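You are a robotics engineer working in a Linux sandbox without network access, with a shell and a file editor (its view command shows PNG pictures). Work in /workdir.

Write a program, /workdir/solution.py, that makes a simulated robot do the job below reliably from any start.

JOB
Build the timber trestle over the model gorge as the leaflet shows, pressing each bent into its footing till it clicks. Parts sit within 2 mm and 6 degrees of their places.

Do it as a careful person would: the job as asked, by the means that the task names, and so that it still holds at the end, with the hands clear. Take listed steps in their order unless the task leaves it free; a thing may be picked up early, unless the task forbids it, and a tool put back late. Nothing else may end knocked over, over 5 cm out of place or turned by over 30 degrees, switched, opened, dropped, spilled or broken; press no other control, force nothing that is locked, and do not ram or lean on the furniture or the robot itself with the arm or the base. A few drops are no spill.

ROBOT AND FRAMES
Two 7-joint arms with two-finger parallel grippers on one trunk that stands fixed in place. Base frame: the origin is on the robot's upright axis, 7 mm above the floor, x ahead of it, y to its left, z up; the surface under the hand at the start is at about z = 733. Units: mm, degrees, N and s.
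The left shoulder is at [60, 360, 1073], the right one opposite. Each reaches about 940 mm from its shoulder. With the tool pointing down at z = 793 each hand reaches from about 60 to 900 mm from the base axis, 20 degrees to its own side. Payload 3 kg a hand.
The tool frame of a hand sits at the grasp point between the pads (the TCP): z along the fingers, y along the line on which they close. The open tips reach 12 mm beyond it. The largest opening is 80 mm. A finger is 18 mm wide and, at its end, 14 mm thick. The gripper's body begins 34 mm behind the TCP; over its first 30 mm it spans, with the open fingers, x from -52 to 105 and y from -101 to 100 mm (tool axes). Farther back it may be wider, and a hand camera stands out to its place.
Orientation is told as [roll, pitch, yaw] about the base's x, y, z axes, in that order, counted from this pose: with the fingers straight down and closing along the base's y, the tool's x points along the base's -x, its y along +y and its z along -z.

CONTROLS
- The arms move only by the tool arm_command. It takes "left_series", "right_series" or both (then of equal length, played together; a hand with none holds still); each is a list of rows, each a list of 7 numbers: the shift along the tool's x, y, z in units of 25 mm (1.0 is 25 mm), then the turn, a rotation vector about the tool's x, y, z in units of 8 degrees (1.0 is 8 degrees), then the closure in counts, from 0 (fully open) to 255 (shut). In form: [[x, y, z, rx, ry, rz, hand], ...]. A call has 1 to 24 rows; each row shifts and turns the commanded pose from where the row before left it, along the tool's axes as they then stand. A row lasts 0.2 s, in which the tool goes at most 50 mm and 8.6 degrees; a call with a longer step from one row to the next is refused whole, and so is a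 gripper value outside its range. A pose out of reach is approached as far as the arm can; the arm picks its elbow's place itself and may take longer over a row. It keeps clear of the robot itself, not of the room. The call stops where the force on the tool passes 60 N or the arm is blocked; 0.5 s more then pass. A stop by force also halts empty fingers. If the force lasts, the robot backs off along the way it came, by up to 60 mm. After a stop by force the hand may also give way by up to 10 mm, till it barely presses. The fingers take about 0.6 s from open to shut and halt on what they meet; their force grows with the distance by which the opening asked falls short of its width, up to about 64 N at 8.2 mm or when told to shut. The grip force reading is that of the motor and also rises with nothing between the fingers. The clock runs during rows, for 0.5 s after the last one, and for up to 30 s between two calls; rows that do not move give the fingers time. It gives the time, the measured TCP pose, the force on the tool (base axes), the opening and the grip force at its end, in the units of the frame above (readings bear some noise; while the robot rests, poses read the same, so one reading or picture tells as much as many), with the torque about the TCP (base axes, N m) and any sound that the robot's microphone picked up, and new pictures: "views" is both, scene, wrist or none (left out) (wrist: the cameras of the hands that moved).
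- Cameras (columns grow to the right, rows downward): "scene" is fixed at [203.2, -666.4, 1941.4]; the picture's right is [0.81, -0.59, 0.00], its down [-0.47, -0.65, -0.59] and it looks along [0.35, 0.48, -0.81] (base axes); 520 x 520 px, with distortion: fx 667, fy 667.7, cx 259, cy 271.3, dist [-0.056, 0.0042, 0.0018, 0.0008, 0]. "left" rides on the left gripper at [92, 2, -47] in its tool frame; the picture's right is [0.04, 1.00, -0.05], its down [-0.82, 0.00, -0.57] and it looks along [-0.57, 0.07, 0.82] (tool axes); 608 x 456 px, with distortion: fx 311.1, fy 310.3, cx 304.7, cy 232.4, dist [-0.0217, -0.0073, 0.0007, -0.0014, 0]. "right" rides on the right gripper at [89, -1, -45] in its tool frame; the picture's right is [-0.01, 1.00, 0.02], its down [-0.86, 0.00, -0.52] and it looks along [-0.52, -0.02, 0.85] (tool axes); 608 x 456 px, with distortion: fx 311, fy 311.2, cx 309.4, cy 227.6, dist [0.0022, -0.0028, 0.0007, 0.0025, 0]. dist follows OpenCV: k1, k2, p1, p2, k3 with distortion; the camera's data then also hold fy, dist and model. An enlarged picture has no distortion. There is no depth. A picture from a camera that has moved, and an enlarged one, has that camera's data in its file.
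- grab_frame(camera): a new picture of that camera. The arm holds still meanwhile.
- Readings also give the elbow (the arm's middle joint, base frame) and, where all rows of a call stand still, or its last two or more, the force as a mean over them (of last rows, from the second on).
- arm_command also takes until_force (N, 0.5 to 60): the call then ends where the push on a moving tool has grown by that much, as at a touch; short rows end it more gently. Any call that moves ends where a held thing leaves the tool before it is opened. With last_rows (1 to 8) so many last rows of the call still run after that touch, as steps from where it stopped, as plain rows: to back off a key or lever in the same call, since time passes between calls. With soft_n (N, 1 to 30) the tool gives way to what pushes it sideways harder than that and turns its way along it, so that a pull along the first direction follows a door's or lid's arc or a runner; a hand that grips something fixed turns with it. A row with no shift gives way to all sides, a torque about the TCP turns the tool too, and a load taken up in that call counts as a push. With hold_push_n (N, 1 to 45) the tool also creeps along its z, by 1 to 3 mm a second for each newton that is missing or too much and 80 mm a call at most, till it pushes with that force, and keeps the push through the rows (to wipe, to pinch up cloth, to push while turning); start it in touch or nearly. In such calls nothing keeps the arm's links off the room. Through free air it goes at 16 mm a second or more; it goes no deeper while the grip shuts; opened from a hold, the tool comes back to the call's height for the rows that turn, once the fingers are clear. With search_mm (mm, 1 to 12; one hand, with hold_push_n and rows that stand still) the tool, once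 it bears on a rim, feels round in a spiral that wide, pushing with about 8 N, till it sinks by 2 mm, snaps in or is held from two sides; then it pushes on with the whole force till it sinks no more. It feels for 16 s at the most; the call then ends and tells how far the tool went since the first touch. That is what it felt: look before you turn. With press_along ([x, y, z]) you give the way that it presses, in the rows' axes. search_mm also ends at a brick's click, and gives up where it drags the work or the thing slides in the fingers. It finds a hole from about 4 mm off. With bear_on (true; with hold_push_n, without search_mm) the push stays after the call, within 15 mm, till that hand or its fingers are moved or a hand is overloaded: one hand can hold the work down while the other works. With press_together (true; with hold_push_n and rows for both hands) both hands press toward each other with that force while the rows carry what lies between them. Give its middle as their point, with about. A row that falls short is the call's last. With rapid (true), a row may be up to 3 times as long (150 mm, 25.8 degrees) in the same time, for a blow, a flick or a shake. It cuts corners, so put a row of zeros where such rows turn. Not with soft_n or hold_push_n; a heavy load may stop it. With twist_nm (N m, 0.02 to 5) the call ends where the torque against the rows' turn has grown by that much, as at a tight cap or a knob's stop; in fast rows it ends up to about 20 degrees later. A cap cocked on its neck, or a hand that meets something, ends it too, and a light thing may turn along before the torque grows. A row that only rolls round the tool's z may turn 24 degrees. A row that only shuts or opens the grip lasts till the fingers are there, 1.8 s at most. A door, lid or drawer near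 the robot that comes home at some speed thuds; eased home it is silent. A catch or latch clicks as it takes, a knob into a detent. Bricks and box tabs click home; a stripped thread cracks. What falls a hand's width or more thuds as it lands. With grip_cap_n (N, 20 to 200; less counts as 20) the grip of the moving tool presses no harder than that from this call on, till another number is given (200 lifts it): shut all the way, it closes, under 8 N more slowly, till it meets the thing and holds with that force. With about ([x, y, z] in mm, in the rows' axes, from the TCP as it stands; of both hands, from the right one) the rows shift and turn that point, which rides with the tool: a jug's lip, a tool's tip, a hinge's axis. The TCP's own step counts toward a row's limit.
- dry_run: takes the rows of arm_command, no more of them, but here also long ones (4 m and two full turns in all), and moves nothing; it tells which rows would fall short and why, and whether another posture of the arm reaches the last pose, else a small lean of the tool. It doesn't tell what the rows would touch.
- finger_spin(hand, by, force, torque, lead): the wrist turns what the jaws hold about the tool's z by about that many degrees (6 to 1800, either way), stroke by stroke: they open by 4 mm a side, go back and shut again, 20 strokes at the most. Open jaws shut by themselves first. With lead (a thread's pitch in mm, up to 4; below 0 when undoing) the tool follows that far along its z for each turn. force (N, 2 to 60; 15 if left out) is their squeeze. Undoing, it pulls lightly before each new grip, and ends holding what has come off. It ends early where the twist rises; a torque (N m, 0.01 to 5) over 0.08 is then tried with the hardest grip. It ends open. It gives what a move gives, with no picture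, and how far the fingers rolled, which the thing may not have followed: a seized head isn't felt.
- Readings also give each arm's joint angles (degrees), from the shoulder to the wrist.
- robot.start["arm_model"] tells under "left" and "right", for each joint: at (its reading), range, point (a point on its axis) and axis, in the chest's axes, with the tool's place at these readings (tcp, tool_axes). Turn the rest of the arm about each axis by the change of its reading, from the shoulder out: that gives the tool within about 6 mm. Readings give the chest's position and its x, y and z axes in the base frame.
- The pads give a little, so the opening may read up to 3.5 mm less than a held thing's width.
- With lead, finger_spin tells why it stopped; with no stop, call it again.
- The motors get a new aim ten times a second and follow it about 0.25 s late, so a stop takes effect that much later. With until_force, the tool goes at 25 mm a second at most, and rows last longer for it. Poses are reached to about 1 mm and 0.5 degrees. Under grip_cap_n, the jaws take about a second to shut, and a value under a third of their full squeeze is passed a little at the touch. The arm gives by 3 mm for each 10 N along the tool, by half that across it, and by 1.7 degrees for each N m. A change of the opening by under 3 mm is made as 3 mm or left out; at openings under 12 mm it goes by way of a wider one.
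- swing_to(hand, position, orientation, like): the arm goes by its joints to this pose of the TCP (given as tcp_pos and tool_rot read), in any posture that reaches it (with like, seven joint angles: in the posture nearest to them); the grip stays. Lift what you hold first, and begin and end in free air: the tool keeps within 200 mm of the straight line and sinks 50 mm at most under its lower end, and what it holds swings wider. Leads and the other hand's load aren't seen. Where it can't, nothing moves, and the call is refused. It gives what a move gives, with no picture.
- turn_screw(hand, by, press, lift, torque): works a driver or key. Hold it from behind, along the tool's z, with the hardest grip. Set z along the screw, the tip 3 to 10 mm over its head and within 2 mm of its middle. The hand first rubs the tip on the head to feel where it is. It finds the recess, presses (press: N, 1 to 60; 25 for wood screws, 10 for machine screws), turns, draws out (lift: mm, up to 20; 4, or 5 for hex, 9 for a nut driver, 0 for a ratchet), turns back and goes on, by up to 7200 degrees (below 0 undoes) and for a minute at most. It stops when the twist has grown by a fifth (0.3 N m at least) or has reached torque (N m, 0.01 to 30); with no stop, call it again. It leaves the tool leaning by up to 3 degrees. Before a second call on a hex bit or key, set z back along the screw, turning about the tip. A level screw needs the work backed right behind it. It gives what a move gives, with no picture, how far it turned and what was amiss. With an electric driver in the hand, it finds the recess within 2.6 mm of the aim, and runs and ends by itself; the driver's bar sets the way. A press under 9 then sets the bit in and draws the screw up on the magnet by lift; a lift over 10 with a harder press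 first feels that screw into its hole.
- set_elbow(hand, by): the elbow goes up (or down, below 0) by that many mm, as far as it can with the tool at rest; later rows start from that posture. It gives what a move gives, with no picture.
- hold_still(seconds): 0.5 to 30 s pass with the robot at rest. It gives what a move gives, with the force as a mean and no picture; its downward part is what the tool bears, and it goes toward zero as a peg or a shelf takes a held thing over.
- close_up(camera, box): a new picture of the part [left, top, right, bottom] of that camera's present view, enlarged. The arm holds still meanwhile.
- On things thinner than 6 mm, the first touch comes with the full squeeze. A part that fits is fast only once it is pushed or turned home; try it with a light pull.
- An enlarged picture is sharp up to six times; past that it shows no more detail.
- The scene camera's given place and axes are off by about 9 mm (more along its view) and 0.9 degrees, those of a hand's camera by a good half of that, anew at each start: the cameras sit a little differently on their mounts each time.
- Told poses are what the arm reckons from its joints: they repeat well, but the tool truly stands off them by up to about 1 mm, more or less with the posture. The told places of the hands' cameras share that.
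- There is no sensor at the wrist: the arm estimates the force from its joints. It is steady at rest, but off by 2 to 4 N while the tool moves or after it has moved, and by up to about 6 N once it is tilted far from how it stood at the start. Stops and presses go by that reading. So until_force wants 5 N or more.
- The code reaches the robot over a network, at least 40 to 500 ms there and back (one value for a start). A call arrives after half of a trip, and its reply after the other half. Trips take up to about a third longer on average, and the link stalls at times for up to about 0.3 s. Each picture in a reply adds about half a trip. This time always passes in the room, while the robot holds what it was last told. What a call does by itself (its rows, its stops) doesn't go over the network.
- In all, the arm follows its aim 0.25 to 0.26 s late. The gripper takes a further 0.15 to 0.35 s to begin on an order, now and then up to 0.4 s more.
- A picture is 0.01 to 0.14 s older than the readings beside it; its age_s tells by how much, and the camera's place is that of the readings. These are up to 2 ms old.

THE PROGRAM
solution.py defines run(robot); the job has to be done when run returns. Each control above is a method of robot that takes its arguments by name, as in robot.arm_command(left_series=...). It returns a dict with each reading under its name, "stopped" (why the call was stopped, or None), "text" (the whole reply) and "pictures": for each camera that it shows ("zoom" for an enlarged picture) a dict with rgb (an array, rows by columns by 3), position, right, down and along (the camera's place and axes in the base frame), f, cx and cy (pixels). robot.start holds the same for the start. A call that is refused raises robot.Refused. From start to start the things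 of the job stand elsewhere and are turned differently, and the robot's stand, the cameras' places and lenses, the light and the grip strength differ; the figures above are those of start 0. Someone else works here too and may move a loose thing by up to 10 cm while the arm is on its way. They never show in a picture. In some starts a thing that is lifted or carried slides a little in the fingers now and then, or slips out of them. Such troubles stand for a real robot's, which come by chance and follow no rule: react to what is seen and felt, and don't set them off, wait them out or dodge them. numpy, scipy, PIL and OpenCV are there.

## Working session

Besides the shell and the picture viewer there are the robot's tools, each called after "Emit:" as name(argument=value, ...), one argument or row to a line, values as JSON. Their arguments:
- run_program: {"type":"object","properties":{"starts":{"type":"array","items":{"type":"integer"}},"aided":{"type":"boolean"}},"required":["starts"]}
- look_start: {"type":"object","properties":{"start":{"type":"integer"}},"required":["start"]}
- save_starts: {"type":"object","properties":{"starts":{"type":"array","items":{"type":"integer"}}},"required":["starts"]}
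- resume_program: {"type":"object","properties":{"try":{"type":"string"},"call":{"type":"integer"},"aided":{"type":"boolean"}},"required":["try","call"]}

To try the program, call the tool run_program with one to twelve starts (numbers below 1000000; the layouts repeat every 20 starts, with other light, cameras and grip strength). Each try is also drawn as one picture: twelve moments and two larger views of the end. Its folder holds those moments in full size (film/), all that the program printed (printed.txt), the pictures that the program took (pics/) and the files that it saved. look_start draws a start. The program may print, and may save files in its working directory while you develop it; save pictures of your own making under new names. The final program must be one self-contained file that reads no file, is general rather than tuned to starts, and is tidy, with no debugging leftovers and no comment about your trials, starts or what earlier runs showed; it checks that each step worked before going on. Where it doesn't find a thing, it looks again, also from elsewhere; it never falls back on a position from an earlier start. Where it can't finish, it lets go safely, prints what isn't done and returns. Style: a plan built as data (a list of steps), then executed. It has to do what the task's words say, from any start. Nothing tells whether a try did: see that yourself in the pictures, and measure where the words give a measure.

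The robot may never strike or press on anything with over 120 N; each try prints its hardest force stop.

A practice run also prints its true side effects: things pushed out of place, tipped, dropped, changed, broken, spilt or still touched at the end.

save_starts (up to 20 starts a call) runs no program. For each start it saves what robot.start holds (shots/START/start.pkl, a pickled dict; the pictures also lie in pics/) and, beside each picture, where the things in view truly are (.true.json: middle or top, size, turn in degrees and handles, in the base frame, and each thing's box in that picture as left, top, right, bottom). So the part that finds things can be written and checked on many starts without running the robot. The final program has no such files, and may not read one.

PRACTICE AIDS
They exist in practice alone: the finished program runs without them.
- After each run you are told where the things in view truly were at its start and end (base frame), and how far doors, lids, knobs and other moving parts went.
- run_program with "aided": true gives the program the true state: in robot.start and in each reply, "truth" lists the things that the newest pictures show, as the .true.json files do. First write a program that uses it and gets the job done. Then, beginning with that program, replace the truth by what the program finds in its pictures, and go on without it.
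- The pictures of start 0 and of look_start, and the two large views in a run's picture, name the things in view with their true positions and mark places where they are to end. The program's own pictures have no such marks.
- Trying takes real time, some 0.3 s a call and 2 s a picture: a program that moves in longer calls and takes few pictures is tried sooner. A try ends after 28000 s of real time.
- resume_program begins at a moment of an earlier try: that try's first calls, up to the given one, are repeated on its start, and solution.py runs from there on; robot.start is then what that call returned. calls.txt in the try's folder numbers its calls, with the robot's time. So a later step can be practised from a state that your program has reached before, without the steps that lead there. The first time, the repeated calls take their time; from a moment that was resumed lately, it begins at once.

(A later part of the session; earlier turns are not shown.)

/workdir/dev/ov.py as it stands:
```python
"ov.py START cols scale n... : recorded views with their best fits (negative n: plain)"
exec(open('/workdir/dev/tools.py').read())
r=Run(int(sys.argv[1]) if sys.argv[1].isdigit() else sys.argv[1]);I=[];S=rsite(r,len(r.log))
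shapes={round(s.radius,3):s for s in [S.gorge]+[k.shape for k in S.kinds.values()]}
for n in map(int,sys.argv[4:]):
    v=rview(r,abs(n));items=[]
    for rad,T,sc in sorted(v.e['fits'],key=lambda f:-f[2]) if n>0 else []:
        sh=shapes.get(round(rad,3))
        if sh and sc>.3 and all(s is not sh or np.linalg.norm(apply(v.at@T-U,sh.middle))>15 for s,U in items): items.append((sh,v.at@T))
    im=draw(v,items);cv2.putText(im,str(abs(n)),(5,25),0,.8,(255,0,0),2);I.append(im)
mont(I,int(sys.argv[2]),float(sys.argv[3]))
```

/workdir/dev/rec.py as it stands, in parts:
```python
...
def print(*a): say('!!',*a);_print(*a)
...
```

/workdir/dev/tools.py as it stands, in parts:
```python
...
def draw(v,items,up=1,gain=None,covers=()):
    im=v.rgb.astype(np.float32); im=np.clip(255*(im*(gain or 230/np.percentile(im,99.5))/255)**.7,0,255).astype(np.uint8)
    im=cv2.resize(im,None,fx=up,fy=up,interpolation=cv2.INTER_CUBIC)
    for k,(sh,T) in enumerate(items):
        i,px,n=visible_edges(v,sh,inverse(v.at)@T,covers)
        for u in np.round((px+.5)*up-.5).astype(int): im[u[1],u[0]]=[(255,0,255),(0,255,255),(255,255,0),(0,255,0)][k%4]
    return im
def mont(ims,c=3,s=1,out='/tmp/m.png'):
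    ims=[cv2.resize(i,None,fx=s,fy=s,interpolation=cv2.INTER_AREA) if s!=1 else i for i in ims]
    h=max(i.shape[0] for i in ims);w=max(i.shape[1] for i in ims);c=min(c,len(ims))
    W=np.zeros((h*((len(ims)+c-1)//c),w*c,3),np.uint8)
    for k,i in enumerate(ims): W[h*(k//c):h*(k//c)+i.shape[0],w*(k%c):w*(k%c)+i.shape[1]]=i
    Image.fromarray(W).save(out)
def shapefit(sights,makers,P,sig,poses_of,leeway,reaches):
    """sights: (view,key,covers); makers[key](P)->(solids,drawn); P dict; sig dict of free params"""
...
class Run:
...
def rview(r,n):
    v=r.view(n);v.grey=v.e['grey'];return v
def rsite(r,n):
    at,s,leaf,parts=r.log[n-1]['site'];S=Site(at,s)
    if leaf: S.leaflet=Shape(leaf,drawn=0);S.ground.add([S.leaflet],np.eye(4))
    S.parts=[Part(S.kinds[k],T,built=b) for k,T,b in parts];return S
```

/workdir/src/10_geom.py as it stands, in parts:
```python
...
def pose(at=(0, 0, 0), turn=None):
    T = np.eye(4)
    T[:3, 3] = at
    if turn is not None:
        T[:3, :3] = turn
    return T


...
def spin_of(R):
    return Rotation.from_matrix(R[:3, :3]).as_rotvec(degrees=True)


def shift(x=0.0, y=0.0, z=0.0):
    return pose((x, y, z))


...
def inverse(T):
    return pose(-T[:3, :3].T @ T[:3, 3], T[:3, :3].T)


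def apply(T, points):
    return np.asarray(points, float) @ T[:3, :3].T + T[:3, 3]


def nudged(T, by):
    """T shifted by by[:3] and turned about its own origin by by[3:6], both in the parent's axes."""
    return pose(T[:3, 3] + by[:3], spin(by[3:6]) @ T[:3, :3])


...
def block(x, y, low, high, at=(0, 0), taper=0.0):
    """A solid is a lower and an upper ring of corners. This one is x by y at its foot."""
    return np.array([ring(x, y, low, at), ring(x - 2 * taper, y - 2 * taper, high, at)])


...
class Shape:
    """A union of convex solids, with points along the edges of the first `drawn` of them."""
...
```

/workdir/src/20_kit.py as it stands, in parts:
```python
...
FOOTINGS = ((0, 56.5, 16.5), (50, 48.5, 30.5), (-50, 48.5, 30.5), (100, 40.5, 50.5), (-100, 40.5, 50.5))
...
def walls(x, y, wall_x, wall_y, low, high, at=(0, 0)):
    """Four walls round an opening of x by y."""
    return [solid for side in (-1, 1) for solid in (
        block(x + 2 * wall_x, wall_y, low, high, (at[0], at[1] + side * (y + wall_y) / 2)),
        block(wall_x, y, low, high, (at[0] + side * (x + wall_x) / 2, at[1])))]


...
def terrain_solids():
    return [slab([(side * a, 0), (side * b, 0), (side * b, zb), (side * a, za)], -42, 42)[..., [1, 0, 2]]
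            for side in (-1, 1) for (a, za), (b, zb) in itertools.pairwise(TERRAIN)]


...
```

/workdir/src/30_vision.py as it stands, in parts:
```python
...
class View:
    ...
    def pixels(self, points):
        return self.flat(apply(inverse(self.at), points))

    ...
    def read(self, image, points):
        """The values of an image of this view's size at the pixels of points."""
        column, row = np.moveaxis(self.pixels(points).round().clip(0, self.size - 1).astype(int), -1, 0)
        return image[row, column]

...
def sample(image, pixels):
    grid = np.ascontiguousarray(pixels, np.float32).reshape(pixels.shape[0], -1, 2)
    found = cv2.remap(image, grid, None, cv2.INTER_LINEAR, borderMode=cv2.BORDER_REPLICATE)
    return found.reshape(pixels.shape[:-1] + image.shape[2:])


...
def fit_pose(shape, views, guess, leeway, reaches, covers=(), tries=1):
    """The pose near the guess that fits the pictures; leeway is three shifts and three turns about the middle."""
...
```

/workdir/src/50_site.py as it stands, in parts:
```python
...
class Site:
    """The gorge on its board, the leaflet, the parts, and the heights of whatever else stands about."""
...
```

View /tmp/m.png

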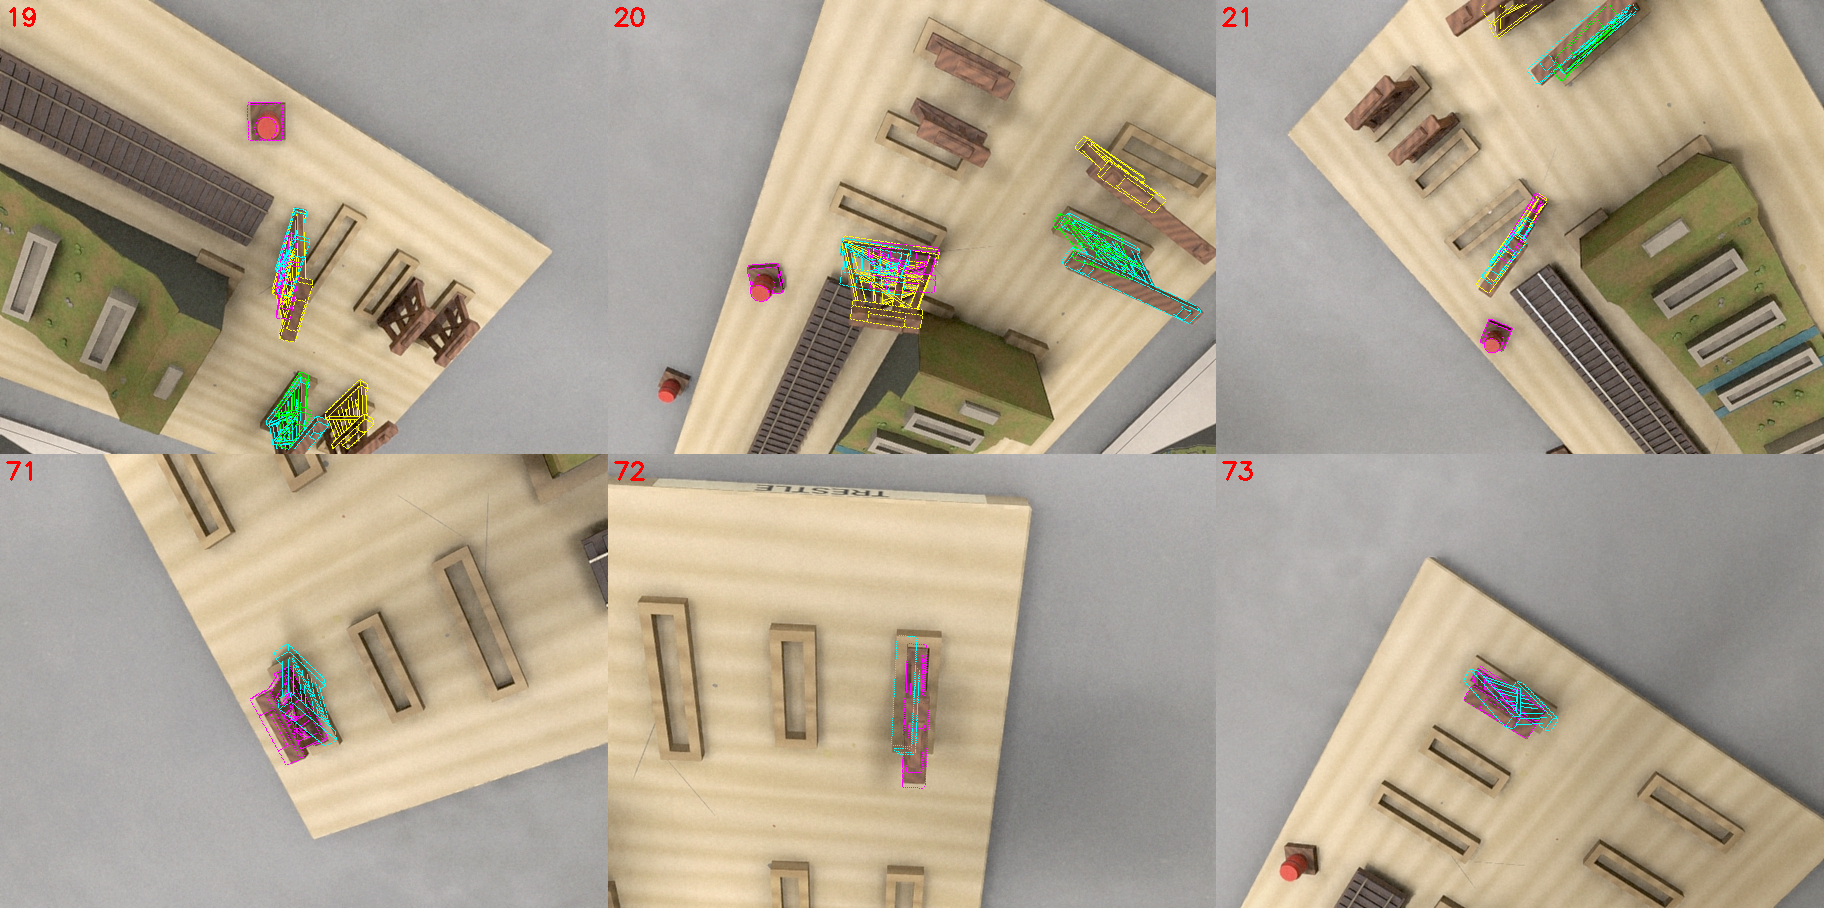

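```bash
cd /workdir && python3 dev/ov.py 2 3 1 -39 -40 -56 -57 -169 -170; ls runs/005_start2/pics runs/006_start2/pics runs/003_start10/pics | head -80; cat dev/mp.py
```

```text
runs/003_start10/pics:
000_left.json
000_left.png
000_right.json
000_right.png
000_scene.json
000_scene.png
003_left.json
003_left.png
004_zoom.json
004_zoom.png
005_zoom.json
005_zoom.png
006_zoom.json
006_zoom.png
007_zoom.json
007_zoom.png
010_left.json
010_left.png
011_zoom.json
011_zoom.png
012_zoom.json
012_zoom.png
013_zoom.json
013_zoom.png
015_zoom.json
015_zoom.png
017_left.json
017_left.png
018_zoom.json
018_zoom.png
019_zoom.json
019_zoom.png
020_zoom.json
020_zoom.png
021_zoom.json
021_zoom.png
026_right.json
026_right.png
027_zoom.json
027_zoom.png
028_zoom.json
028_zoom.png
029_zoom.json
029_zoom.png
030_zoom.json
030_zoom.png

runs/005_start2/pics:
000_left.json
000_left.png
000_right.json
000_right.png
000_scene.json
000_scene.png
018_zoom.json
018_zoom.png
019_zoom.json
019_zoom.png
023_zoom.json
023_zoom.png
024_zoom.json
024_zoom.png
028_zoom.json
028_zoom.png
029_zoom.json
029_zoom.png
033_zoom.json
033_zoom.png
034_zoom.json
034_zoom.png
038_zoom.json
038_zoom.png
039_zoom.json
039_zoom.png
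043_zoom.json
043_zoom.png
044_zoom.json
044_zoom.png
045_left.json
exec(open('/workdir/dev/tools.py').read())
D='/workdir/runs/006_start2/'
C={'left':nudged(np.eye(4),np.array([-0.48,-0.45,10.4,-0.34,-0.07,-0.07])),'right':nudged(np.eye(4),np.array([-1.88,1.8,7.8,0.11,0.06,0.52]))}
s=296/288;Sc=np.diag([s,s,s,1])
def bent(P,kind):
    H=P['H'];S=[block(P['L'],P['w'],0,P['h']),block(P['cl'],P['cw'],H-P['ch'],H)]
    if kind=='medium': S+=[block(P['pl'],P['pw'],H,H+P['ph'],(k*P['px'],0),P['pt']) for k in (-1,1)]
    else: S+=[block(P['pl'],P['pw'],H,H+P['ph'],(0,0),P['pt'])]
    for k in (-1,-1/3,1/3,1):
        S.append(np.array([ring(P['a'],P['b'],P['h'],(k*P['lo'],0)),ring(P['a'],P['b'],H-P['ch'],(k*P['hi'],0))]))
    return S,None
def go(name,maker,P,T,sig=.6,reaches=(4,3,2,2,1,1,.5,.5),fixed=()):
    V=[load(f) for f in sorted(glob.glob(D+name+'[0-9].pkl'))]
    def cams(x): return [nudged(v.told,np.r_[x[4+3*i:7+3*i],0,0,0])@C[v.p['cam']] for i,v in enumerate(V)]
    TT=lambda x:nudged(T,np.r_[x[:3],0,0,x[3]])@Sc
    print(name)
    x,P=shapefit([(v,'g',[]) for v in V],{'g':maker},P,{k:sig for k in P if k not in fixed},lambda x:[inverse(c)@TT(x) for c in cams(x)],[1,1,.15,1]+[.15]*3*len(V),reaches)
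    print(x)
    for v,c in zip(V,cams(x)): v.at=c
    return [draw(v,[(Shape(*maker(P),step=.5),TT(x))]) for v in V],V,TT(x)
if __name__=='__main__':
    B=dict(w=6.5,h=4.8,cl=32.5,cw=7.6,ch=5.7,pl=17,pw=4.5,ph=2.5,pt=.6,a=3.8,b=3.8,hi=12.5);z=756.2;r=(2,2,1.5,1,1,.5,.5)
    I=[];R=[]
    for n,P,T in (('tall',dict(H=69.3,L=53.5,lo=24),shift(599,166,z)@turned(z=14)),('medium',dict(H=55.9,L=46,lo=20,cl=72.6,px=27,pl=5,pw=5),shift(690,256,z)@turned(z=-12)),('short',dict(H=36.8,L=38.2,lo=16),shift(595,275,z)@turned(z=-2.5))):
        if n=='medium' and os.path.exists(D+'medium2.pkl'): os.rename(D+'medium2.pkl',D+'mediumx.pkl')
        im,V,T=go(n,lambda P:bent(P,n),{**B,**P},T,reaches=r);I.append(im[1])
        X,Z=np.meshgrid(np.arange(-30,30,.125),np.arange(72,0,-.125))
        for yy in (2.8,):
            q=sample(draw(V[1],[]),V[1].pixels(apply(T,np.stack([X,X*0+yy,Z],-1))));q[(72*8-1)%80::80,::2]=(0,0,255);q[::2,::80]=(0,0,255);R.append(q)
    I.append(go('stringer',lambda P:([block(P['b'],P['L'],0,P['h'],(k*(P['w']-P['b'])/2,0)) for k in (-1,1)]+[block(P['w']-2*P['b'],P['e'],0,P['h'],(0,k*(P['L']-P['e'])/2)) for k in (-1,1)]+[block(P['w']-2*P['b'],P['m'],0,P['h']),block(P['p'],P['p'],P['h'],P['h']+P['ph'],taper=P['pt'])],None),dict(b=8.6,L=94.8,h=8.6,w=24.9,e=5.5,m=19,p=6.8,ph=2.5,pt=.8),shift(600,-249,z)@turned(z=-2.5),reaches=r)[0][3])
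    I.append(go('track',lambda P:([block(P['w'],P['L'],0,P['h'])]+[block(P['rw'],P['rl'],P['r0'],P['r1'],(k*P['g'],0)) for k in (-1,1)]+[block(P['tl'],P['tw'],P['h'],P['r0'],(0,-P['t0']+k*P['tp'])) for k in range(14)],None),dict(w=32,L=286.8,h=4.5,rw=1,rl=286.7,r0=6.2,r1=8,g=8.3,tl=29,tw=2.8,t0=140.5,tp=6),shift(581,-6.4,764.3)@turned(z=-2.52),reaches=r,fixed=('L',))[0][3])
    I.append(go('abutment',lambda P:([block(P['L'],P['w'],0,P['h'])],None),dict(L=40.2,w=19.1,h=17.2),shift(708,-310,z)@turned(z=20),reaches=r)[0][1])
    I.append(go('platform',lambda P:([block(P['w'],P['w'],0,P['h']),drum(P['r0'],P['r1'],P['h'],P['z1']),drum(P['r1'],P['r1'],P['z1'],P['z2']),drum(P['r1'],P['r2'],P['z2'],P['H'])],None),dict(w=17.2,h=4.5,r0=4.5,r1=5.3,r2=4.5,z1=8,z2=14.5,H=18),shift(497,2,742.6)@turned(z=-9),reaches=r)[0][1])
    mont([i[:,60:540] for i in I]+R,5,.75)
```

View /tmp/m.png

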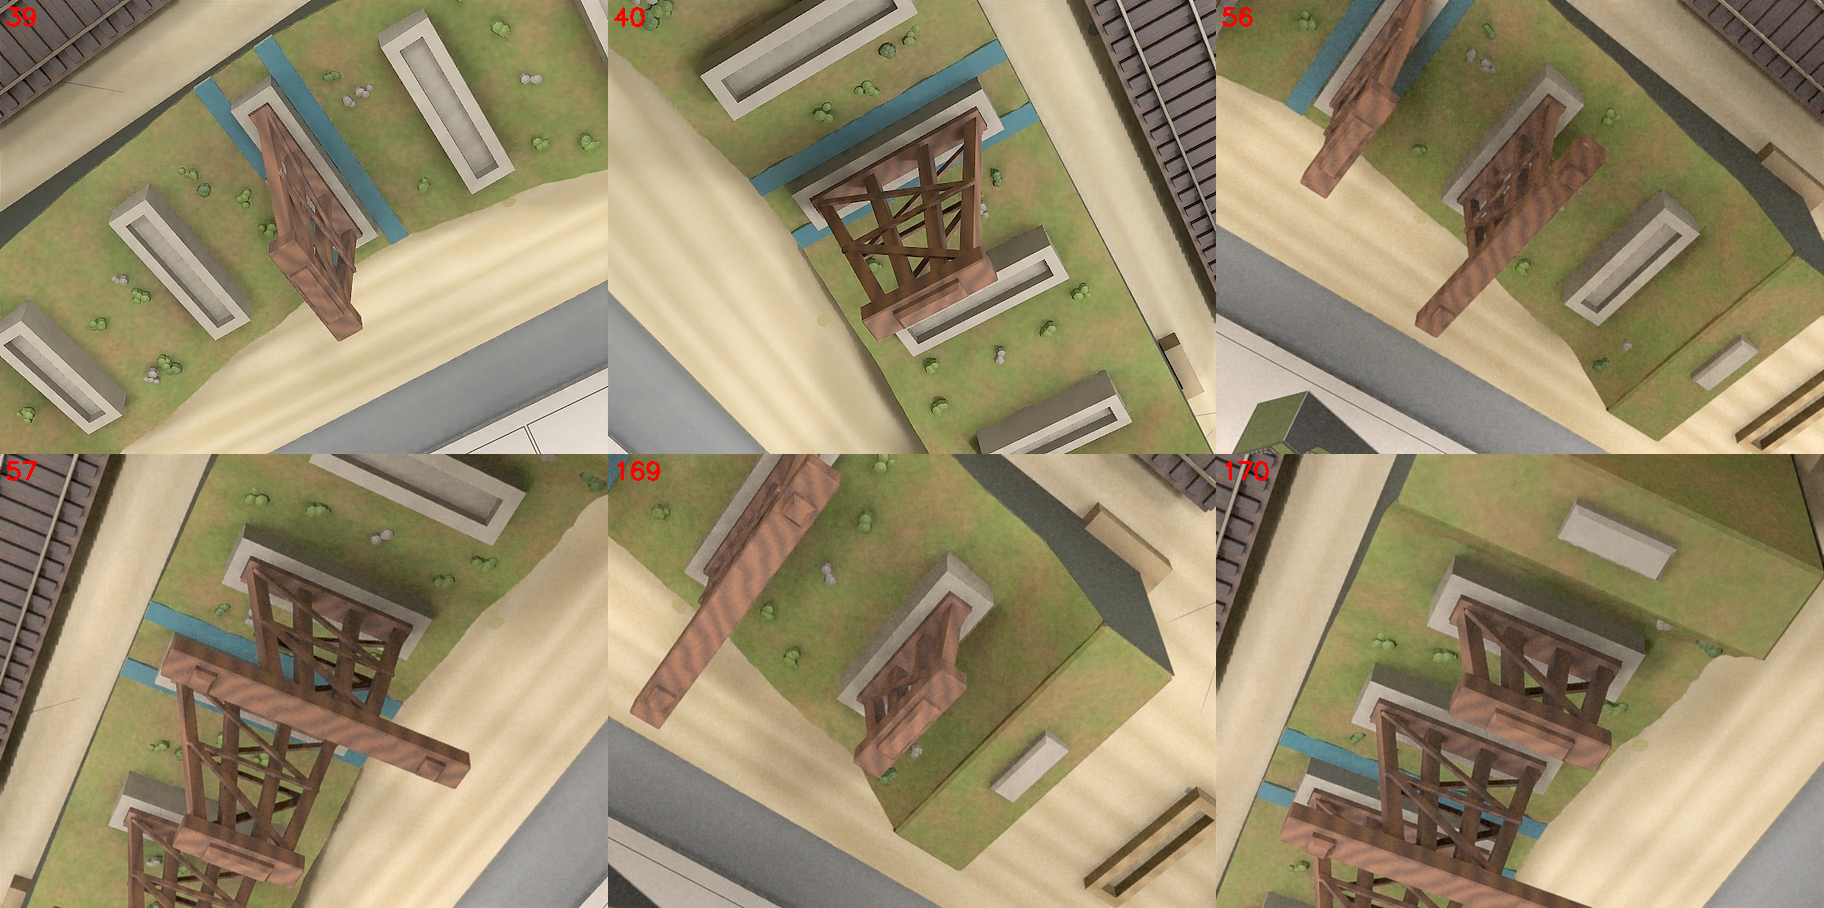

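```bash
cd /workdir && cat > dev/t11.py <<'EOF'
exec(open('/workdir/dev/tools.py').read())
r=Run('/workdir/runs/012_start2');s=0.9833
S=Site(rsite(r,40).at,s)
places={'tall bent':[(0,0,12)],'medium bent':[(0,-50,26),(0,50,26)],'short bent':[(0,100,46)]}
V={};G={}
for n in (39,40,52,53,56,57,169,170):
    v=rview(r,n);T,f=fit_pose(S.gorge,[v],S.at,(2,2,3,.5,.5,.5),(2.5,2,1.5,1,.7,.5,.4),[(S.kinds[k].hull,S.at@pose(s*np.array(p)),1.5) for k,ps in places.items() for p in ps if n>45 or k[0]=='t'],tries=4)
    print(n,f.values,f.score,f.spread);V[n]=v;G[n]=T
if __name__=='__main__':
  I=[]
  for n,k,p,box in ((40,'tall bent',(0,0,12),(150,80,450,360)),(57,'medium bent',(0,50,26),(160,80,480,360)),(170,'short bent',(0,100,46),(150,80,450,360))):
    v=V[n];x0,y0,x1,y1=np.array(box)*2
    I.append(draw(v,[(S.kinds[k].shape,G[n]@pose(s*np.array(p)))],2)[y0:y1,x0:x1])
  for n,k,p,box in ((40,'tall bent',(0,0,12),(150,80,450,360)),(57,'medium bent',(0,50,26),(160,80,480,360)),(170,'short bent',(0,100,46),(150,80,450,360))):
    v=V[n];X,Z=np.meshgrid(np.arange(-40,40,.135),np.arange(76,0,-.135))
    q=sample(draw(v,[]),v.pixels(apply(G[n]@pose(s*np.array(p)),s*np.stack([X,X*0+2.6,Z],-1))))
    for z in range(0,76,10): q[min(int((76-z)/.135),len(q)-1),::3]=(0,0,255)
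    for x in range(-30,40,10): q[::3,int((x+40)/.135)]=(0,0,255)
    I.append(q)
  mont(I,3,1)
EOF
python3 dev/t11.py
```

```text
39 [-0.58  0.49  1.73 -0.08  0.09 -0.08] 0.963076923076923 [0.11 0.05 0.25 0.18 0.2  0.08]
40 [ 1.12  0.23  0.71  0.11 -0.02  0.01] 0.9796610169491525 [0.14 0.2  0.43 0.17 0.2  0.09]
52 [-0.42 -0.53  1.52  0.04  0.07 -0.01] 0.9209621993127148 [0.39 0.15 0.3  0.09 0.16 0.09]
53 [ 0.88 -0.18  0.8   0.1  -0.01 -0.11] 0.9674418604651163 [0.14 0.28 0.43 0.14 0.21 0.08]
56 [-0.71 -0.15  1.79 -0.86  0.21 -0.  ] 0.7396226415094339 [0.17 0.07 0.3  0.2  0.34 0.14]
57 [ 0.95 -0.2   1.42 -0.13 -0.1   0.06] 0.9427750139570645 [0.09 0.19 0.28 0.11 0.17 0.06]
169 [ 0.36 -0.18  1.73 -0.92  0.01  0.04] 0.7764705882352941 [0.28 0.09 0.47 0.28 0.38 0.18]
170 [ 1.37 -0.05  2.74 -0.53 -0.18  0.14] 0.625 [0.13 0.36 0.4  0.13 0.22 0.1 ]
```

View /tmp/m.png

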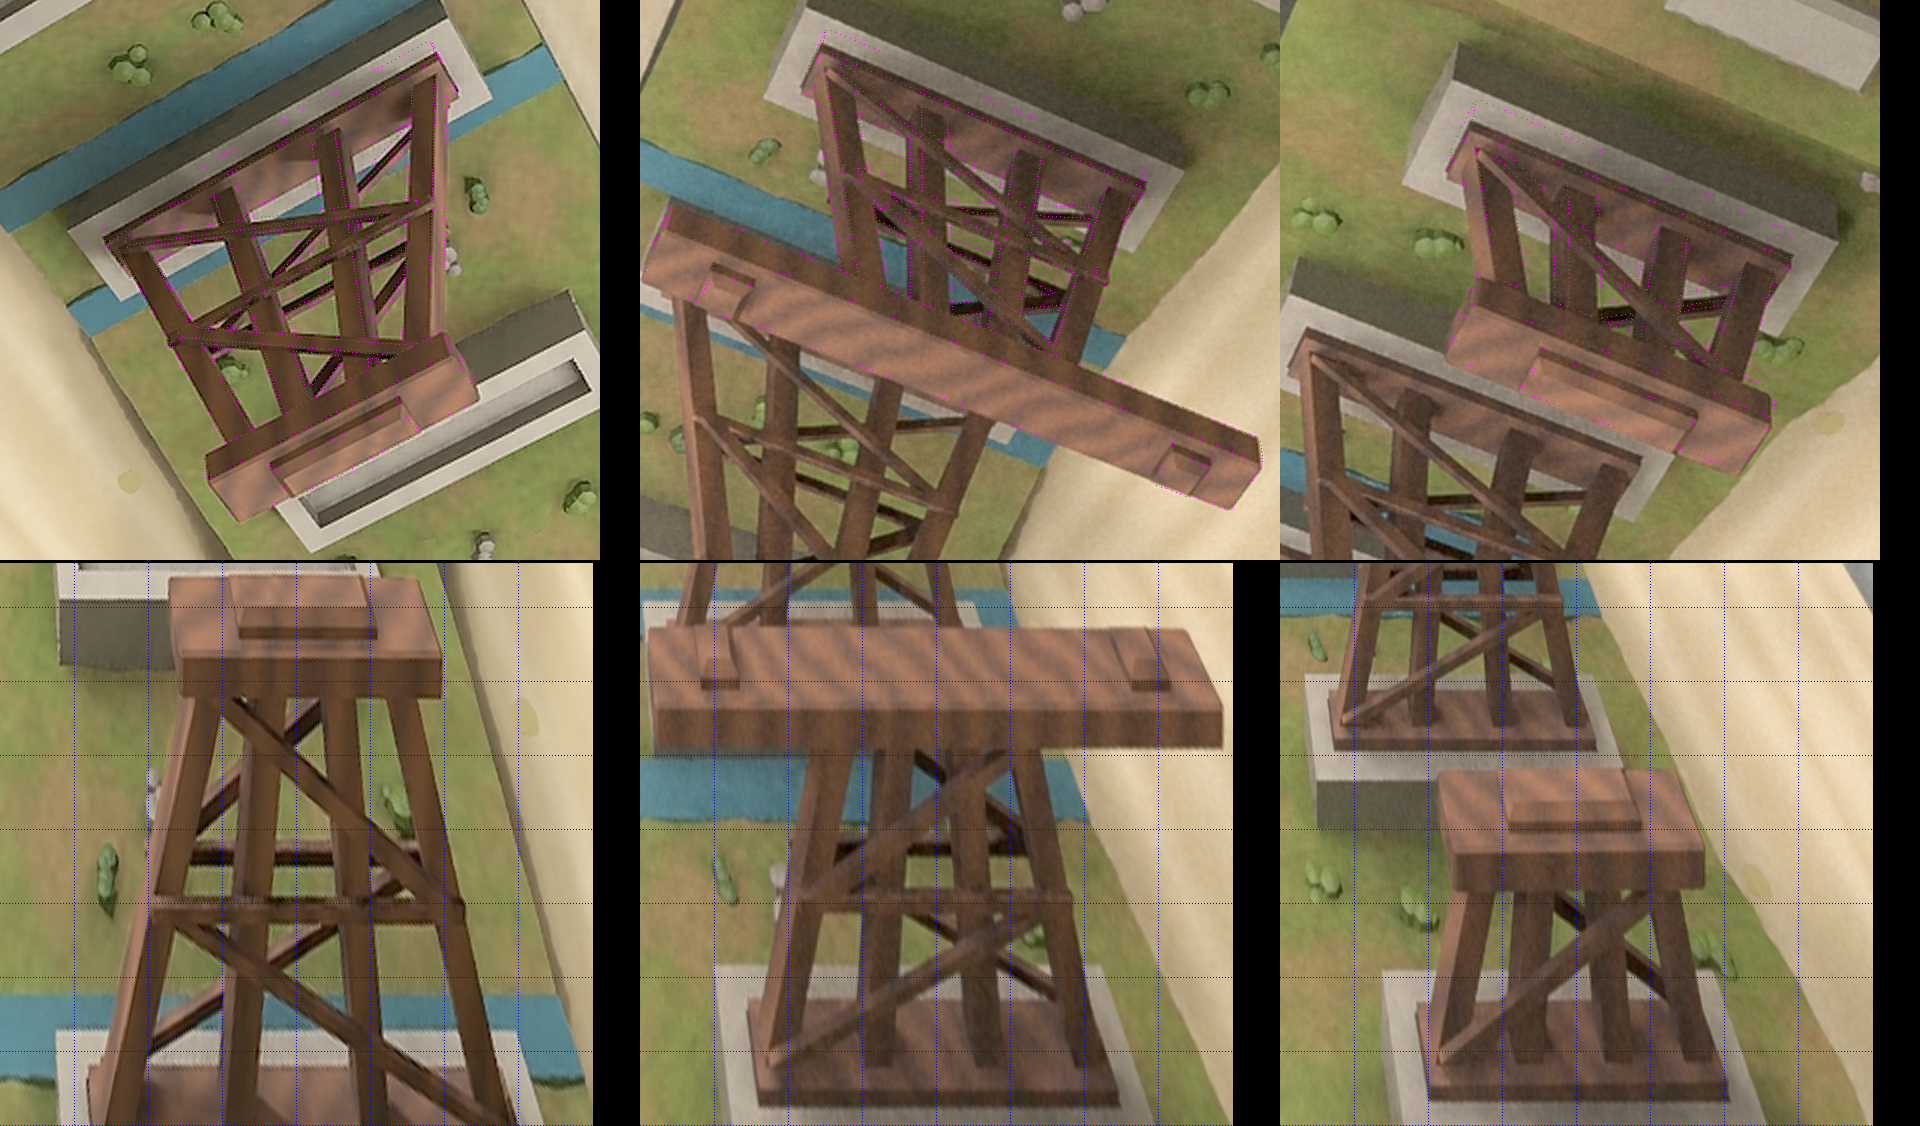

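```bash
cd /workdir && cat > dev/t12.py <<'EOF'
exec(open('/workdir/dev/tools.py').read())
r=Run('/workdir/runs/012_start2');s=0.9833
S=Site(rsite(r,40).at,s)
built={39:1,40:1,52:2,53:2,56:3,57:3,60:4,61:4,169:5,170:5,3:0,4:0,5:0,8:0,9:0,10:0,2:0,7:0}
order=[('tall bent',(0,0,12)),('medium bent',(0,-50,26)),('medium bent',(0,50,26)),('short bent',(0,-100,46)),('short bent',(0,100,46))]
V=[];G=[];C=[]
for n,b in built.items():
    v=rview(r,n);cov=[(S.kinds[k].hull,S.at@pose(s*np.array(p)),2) for k,p in order[:b]]
    T,f=fit_pose(S.gorge,[v],S.at,(2,2,3,.2,.2,.5),(2.5,2,1.5,1,.7,.5,.4),cov,tries=4)
    V.append(v);G.append(T);C.append(cov)
def mk(P):
    d=[w for y,L,t in ((0,P['L0'],P['t0']),(50,P['L1'],P['t1']),(-50,P['L1'],P['t1']),(100,P['L2'],P['t2']),(-100,P['L2'],P['t2'])) for w in walls(L,P['w'],P['a'],P['b'],1,t,(0,y))]
    for y in (-P['py'],P['py']): d+=[block(P['pl'],P['pw'],P['p0'],P['p1'],(0,y)),block(P['pl'],P['pw'],P['p1'],P['p2'],(0,y),P['pt'])]
    return [s*x for x in d+terrain_solids()+[block(L,7.5,1,t-4.5,(0,y)) for y,L,t in FOOTINGS]],len(d)
P=dict(L0=56.5,L1=48.5,L2=40.5,t0=16.5,t1=30.5,t2=50.5,w=7.5,a=3.85,b=3.85,py=139,pl=22,pw=8,p0=66,p1=68.8,p2=70.2,pt=1.2)
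x,P=shapefit([(v,'g',c) for v,c in zip(V,C)],{'g':mk},P,{k:.5 for k in P if k not in('t1',)},lambda x:[inverse(v.at)@nudged(T@shift(z=35),x[6*i:6*i+6])@shift(z=-35) for i,(v,T) in enumerate(zip(V,G))],[1,1,2,.3,.3,.3]*len(V),(1,1,.7,.7,.5,.5,.4,.4))
print(np.array([spin_of(nudged(T,x[6*i:6*i+6])) for i,T in enumerate(G)]).T)
I=[]
for i in (4,8,9):
    T=nudged(G[i]@shift(z=35),x[6*i:6*i+6])@shift(z=-35);u=(V[i].pixels(apply(T,s*np.array([0,139,68.])))*4).astype(int)
    I.append(draw(V[i],[(Shape(*mk(P),step=.5),T)],4)[max(0,u[1]-200):u[1]+200,u[0]-250:u[0]+250])
mont(I,3,1)
EOF
python3 dev/t12.py
```

```text
med|e| [0.1  0.08 0.07 0.09 0.14 0.08 0.1  0.06 0.1  0.07 1.03 0.17 0.19 0.06 0.05 0.08 1.09 0.06]
L0=56.48(~0.08) L1=48.46(~0.07) L2=40.47(~0.07) t0=16.50 t2=50.49 w=7.47 a=3.85 b=3.87 py=139.00 pl=22.01(~0.10) pw=8.06(~0.06) p0=66.44(~0.09) p1=69.03(~0.09) p2=70.52(~0.09) pt=0.94
[[-0.05  0.11  0.    0.06 -0.15 -0.09  0.03  0.01 -0.11 -0.06 -0.08  0.07  0.17 -0.19  0.07 -0.04  0.22 -0.32]
 [ 0.05 -0.01  0.04 -0.01  0.06 -0.1   0.04 -0.05  0.04 -0.16  0.15  0.05 -0.07 -0.13 -0.12 -0.04 -0.15 -0.17]
 [-2.51 -2.43 -2.48 -2.56 -2.37 -2.39 -2.35 -2.44 -2.32 -2.33 -2.5  -2.39 -2.53 -2.55 -2.4  -2.4  -2.45 -2.23]]
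```

View /tmp/m.png

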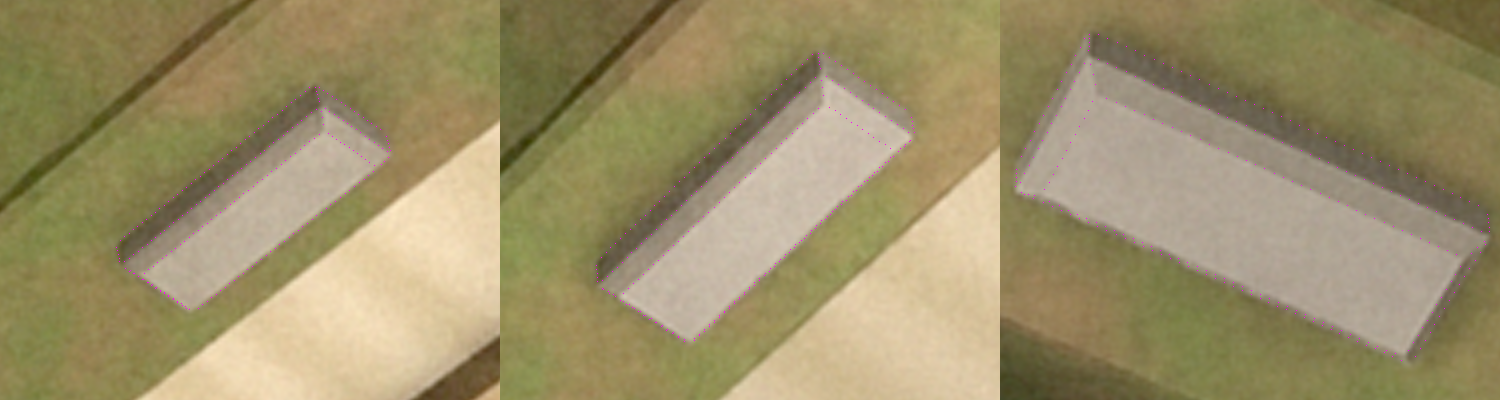

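```bash
cd /workdir
cat > dev/t13.py <<'EOF'
exec(open('/workdir/dev/t12.py').read().split('I=[]')[0])
G=[nudged(T@shift(z=35),x[6*i:6*i+6])@shift(z=-35) for i,T in enumerate(G)]
for name,H,p,idx in (('tall',72,(0,0,12),(0,1)),('med',58,(0,50,26),(4,5,8,9)),('short',38,(0,100,46),(8,9))):
    def mk(P):
        S=[block(P['cl'],P['cw'],P['H']-P['ch'],P['H'])]
        for k in ((-P['px'],P['px']) if name=='med' else (0,)):
            S+=[block(P['pl'],P['pw'],P['H'],P['H']+P['p1'],(k,0)),block(P['pl'],P['pw'],P['H']+P['p1'],P['H']+P['p2'],(k,0),P['pt'])]
        return [s*q for q in S],None
    P=dict(H=H,cl=76 if name=='med' else 34,cw=8,ch=5,px=29,pl=5.2 if name=='med' else 18,pw=5.2,p1=1.5,p2=3,pt=.9)
    y,P=shapefit([(V[i],'g',[]) for i in idx],{'g':mk},P,{k:.4 for k in P},lambda y:[inverse(V[i].at)@G[i]@pose(s*np.array(p)+(*y,0)) for i in idx],[.3,.3],(.7,.7,.5,.5,.4,.4,.3))
    print(name,y)
EOF
python3 dev/t13.py | tail -9; cat dev/e6.py | cut -c1-260; ls runs/012_start2; tail -30 runs/012_start2/printed.txt | cut -c1-200 | tail -5
```

```text
med|e| [0.12 0.13]
H=72.20(~0.07) cl=34.05(~0.15) cw=8.07(~0.07) ch=5.13(~0.14) px=29.00(~0.40) pl=18.05(~0.25) pw=5.15(~0.24) p1=1.51(~0.40) p2=3.39(~0.11) pt=0.98(~0.12)
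tall [-0.13  0.08]
med|e| [0.44 0.22 0.2  0.22]
H=58.12 cl=75.98(~0.11) cw=8.08 ch=5.12(~0.06) px=28.97(~0.08) pl=5.24(~0.19) pw=5.29(~0.18) p1=1.61(~0.33) p2=3.41(~0.13) pt=1.03(~0.10)
med [-0.05 -0.03]
med|e| [0.36 0.34]
H=38.02(~0.07) cl=33.81(~0.12) cw=8.07(~0.08) ch=5.19(~0.13) px=29.00(~0.40) pl=18.05(~0.30) pw=5.16(~0.30) p1=1.50(~0.39) p2=3.45(~0.11) pt=0.95(~0.15)
short [-0.13 -0.02]
def run(robot):
    L,R=arms=[Arm(robot,n) for n in ('left','right')]
    R.go(tool_pose((420,-400,1050)))
    L.go(tool_pose((590,0,1070),0,3),rest=2);L.shoot()
    T=robot.grab_frame(camera='left')['truth'];g=[t for t in T if t['name']=='model gorge'][0]
    G=pose((*g['centre'][:2],g['foot_top_z'][0]))@turned(z=g['yaw']+90)
    global EXTRA;EXTRA=list(T)
    for a in arms:
        s=a.side
        for yaw,pitch,roll in ((0,0,0),(-40,12,0),(-85,-10,0),(0,-10,-22),(40,-15,0)):
            while not a.reaches(P:=a.view_pose(apply(G,(0,40*s,30)),260,yaw*s,pitch,roll*s),695): pitch-=4
            a.go(P,rest=2);a.shoot(apply(G,block(60,230,15,60,(0,25*s)).reshape(-1,3)))
            if gap(a.at,P)[0]>1.2 or a.stopped: print(a.name,yaw,pitch,gap(a.at,P),a.stopped)
        for x,y in ((-170,110),(-160,290),(-90,250)):
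            P=a.view_pose(apply(G,(x,y*s,350)),0,0,12);a.go(P,rest=2);a.shoot()
            if gap(a.at,P)[0]>1.2 or a.stopped: print(a.name,x,y,a.stretch(P),gap(a.at,P),a.stopped)
        EXTRA+=robot.grab_frame(camera=a.name)['truth']
        if a is L: L.go(tool_pose((420,400,1050)))
    R.go(R.view_pose(apply(G,(190,-60,70)),380,0,-12),rest=2);R.shoot()
    if 0:
      for P in (tool_pose((600,-200,950)),tool_pose((950,-200,950))):
        print(robot.dry_run(right_series=R.rows([P])))
calls.txt
film
film.png
log.pkl
log.txt
pics
printed.txt
solution.py
the right stringer: no loose stringer was found
the right stringer: no loose stringer was found
the right stringer: no loose stringer was found
the right stringer: no loose stringer was found
Not done: the right stringer could not be built in
```

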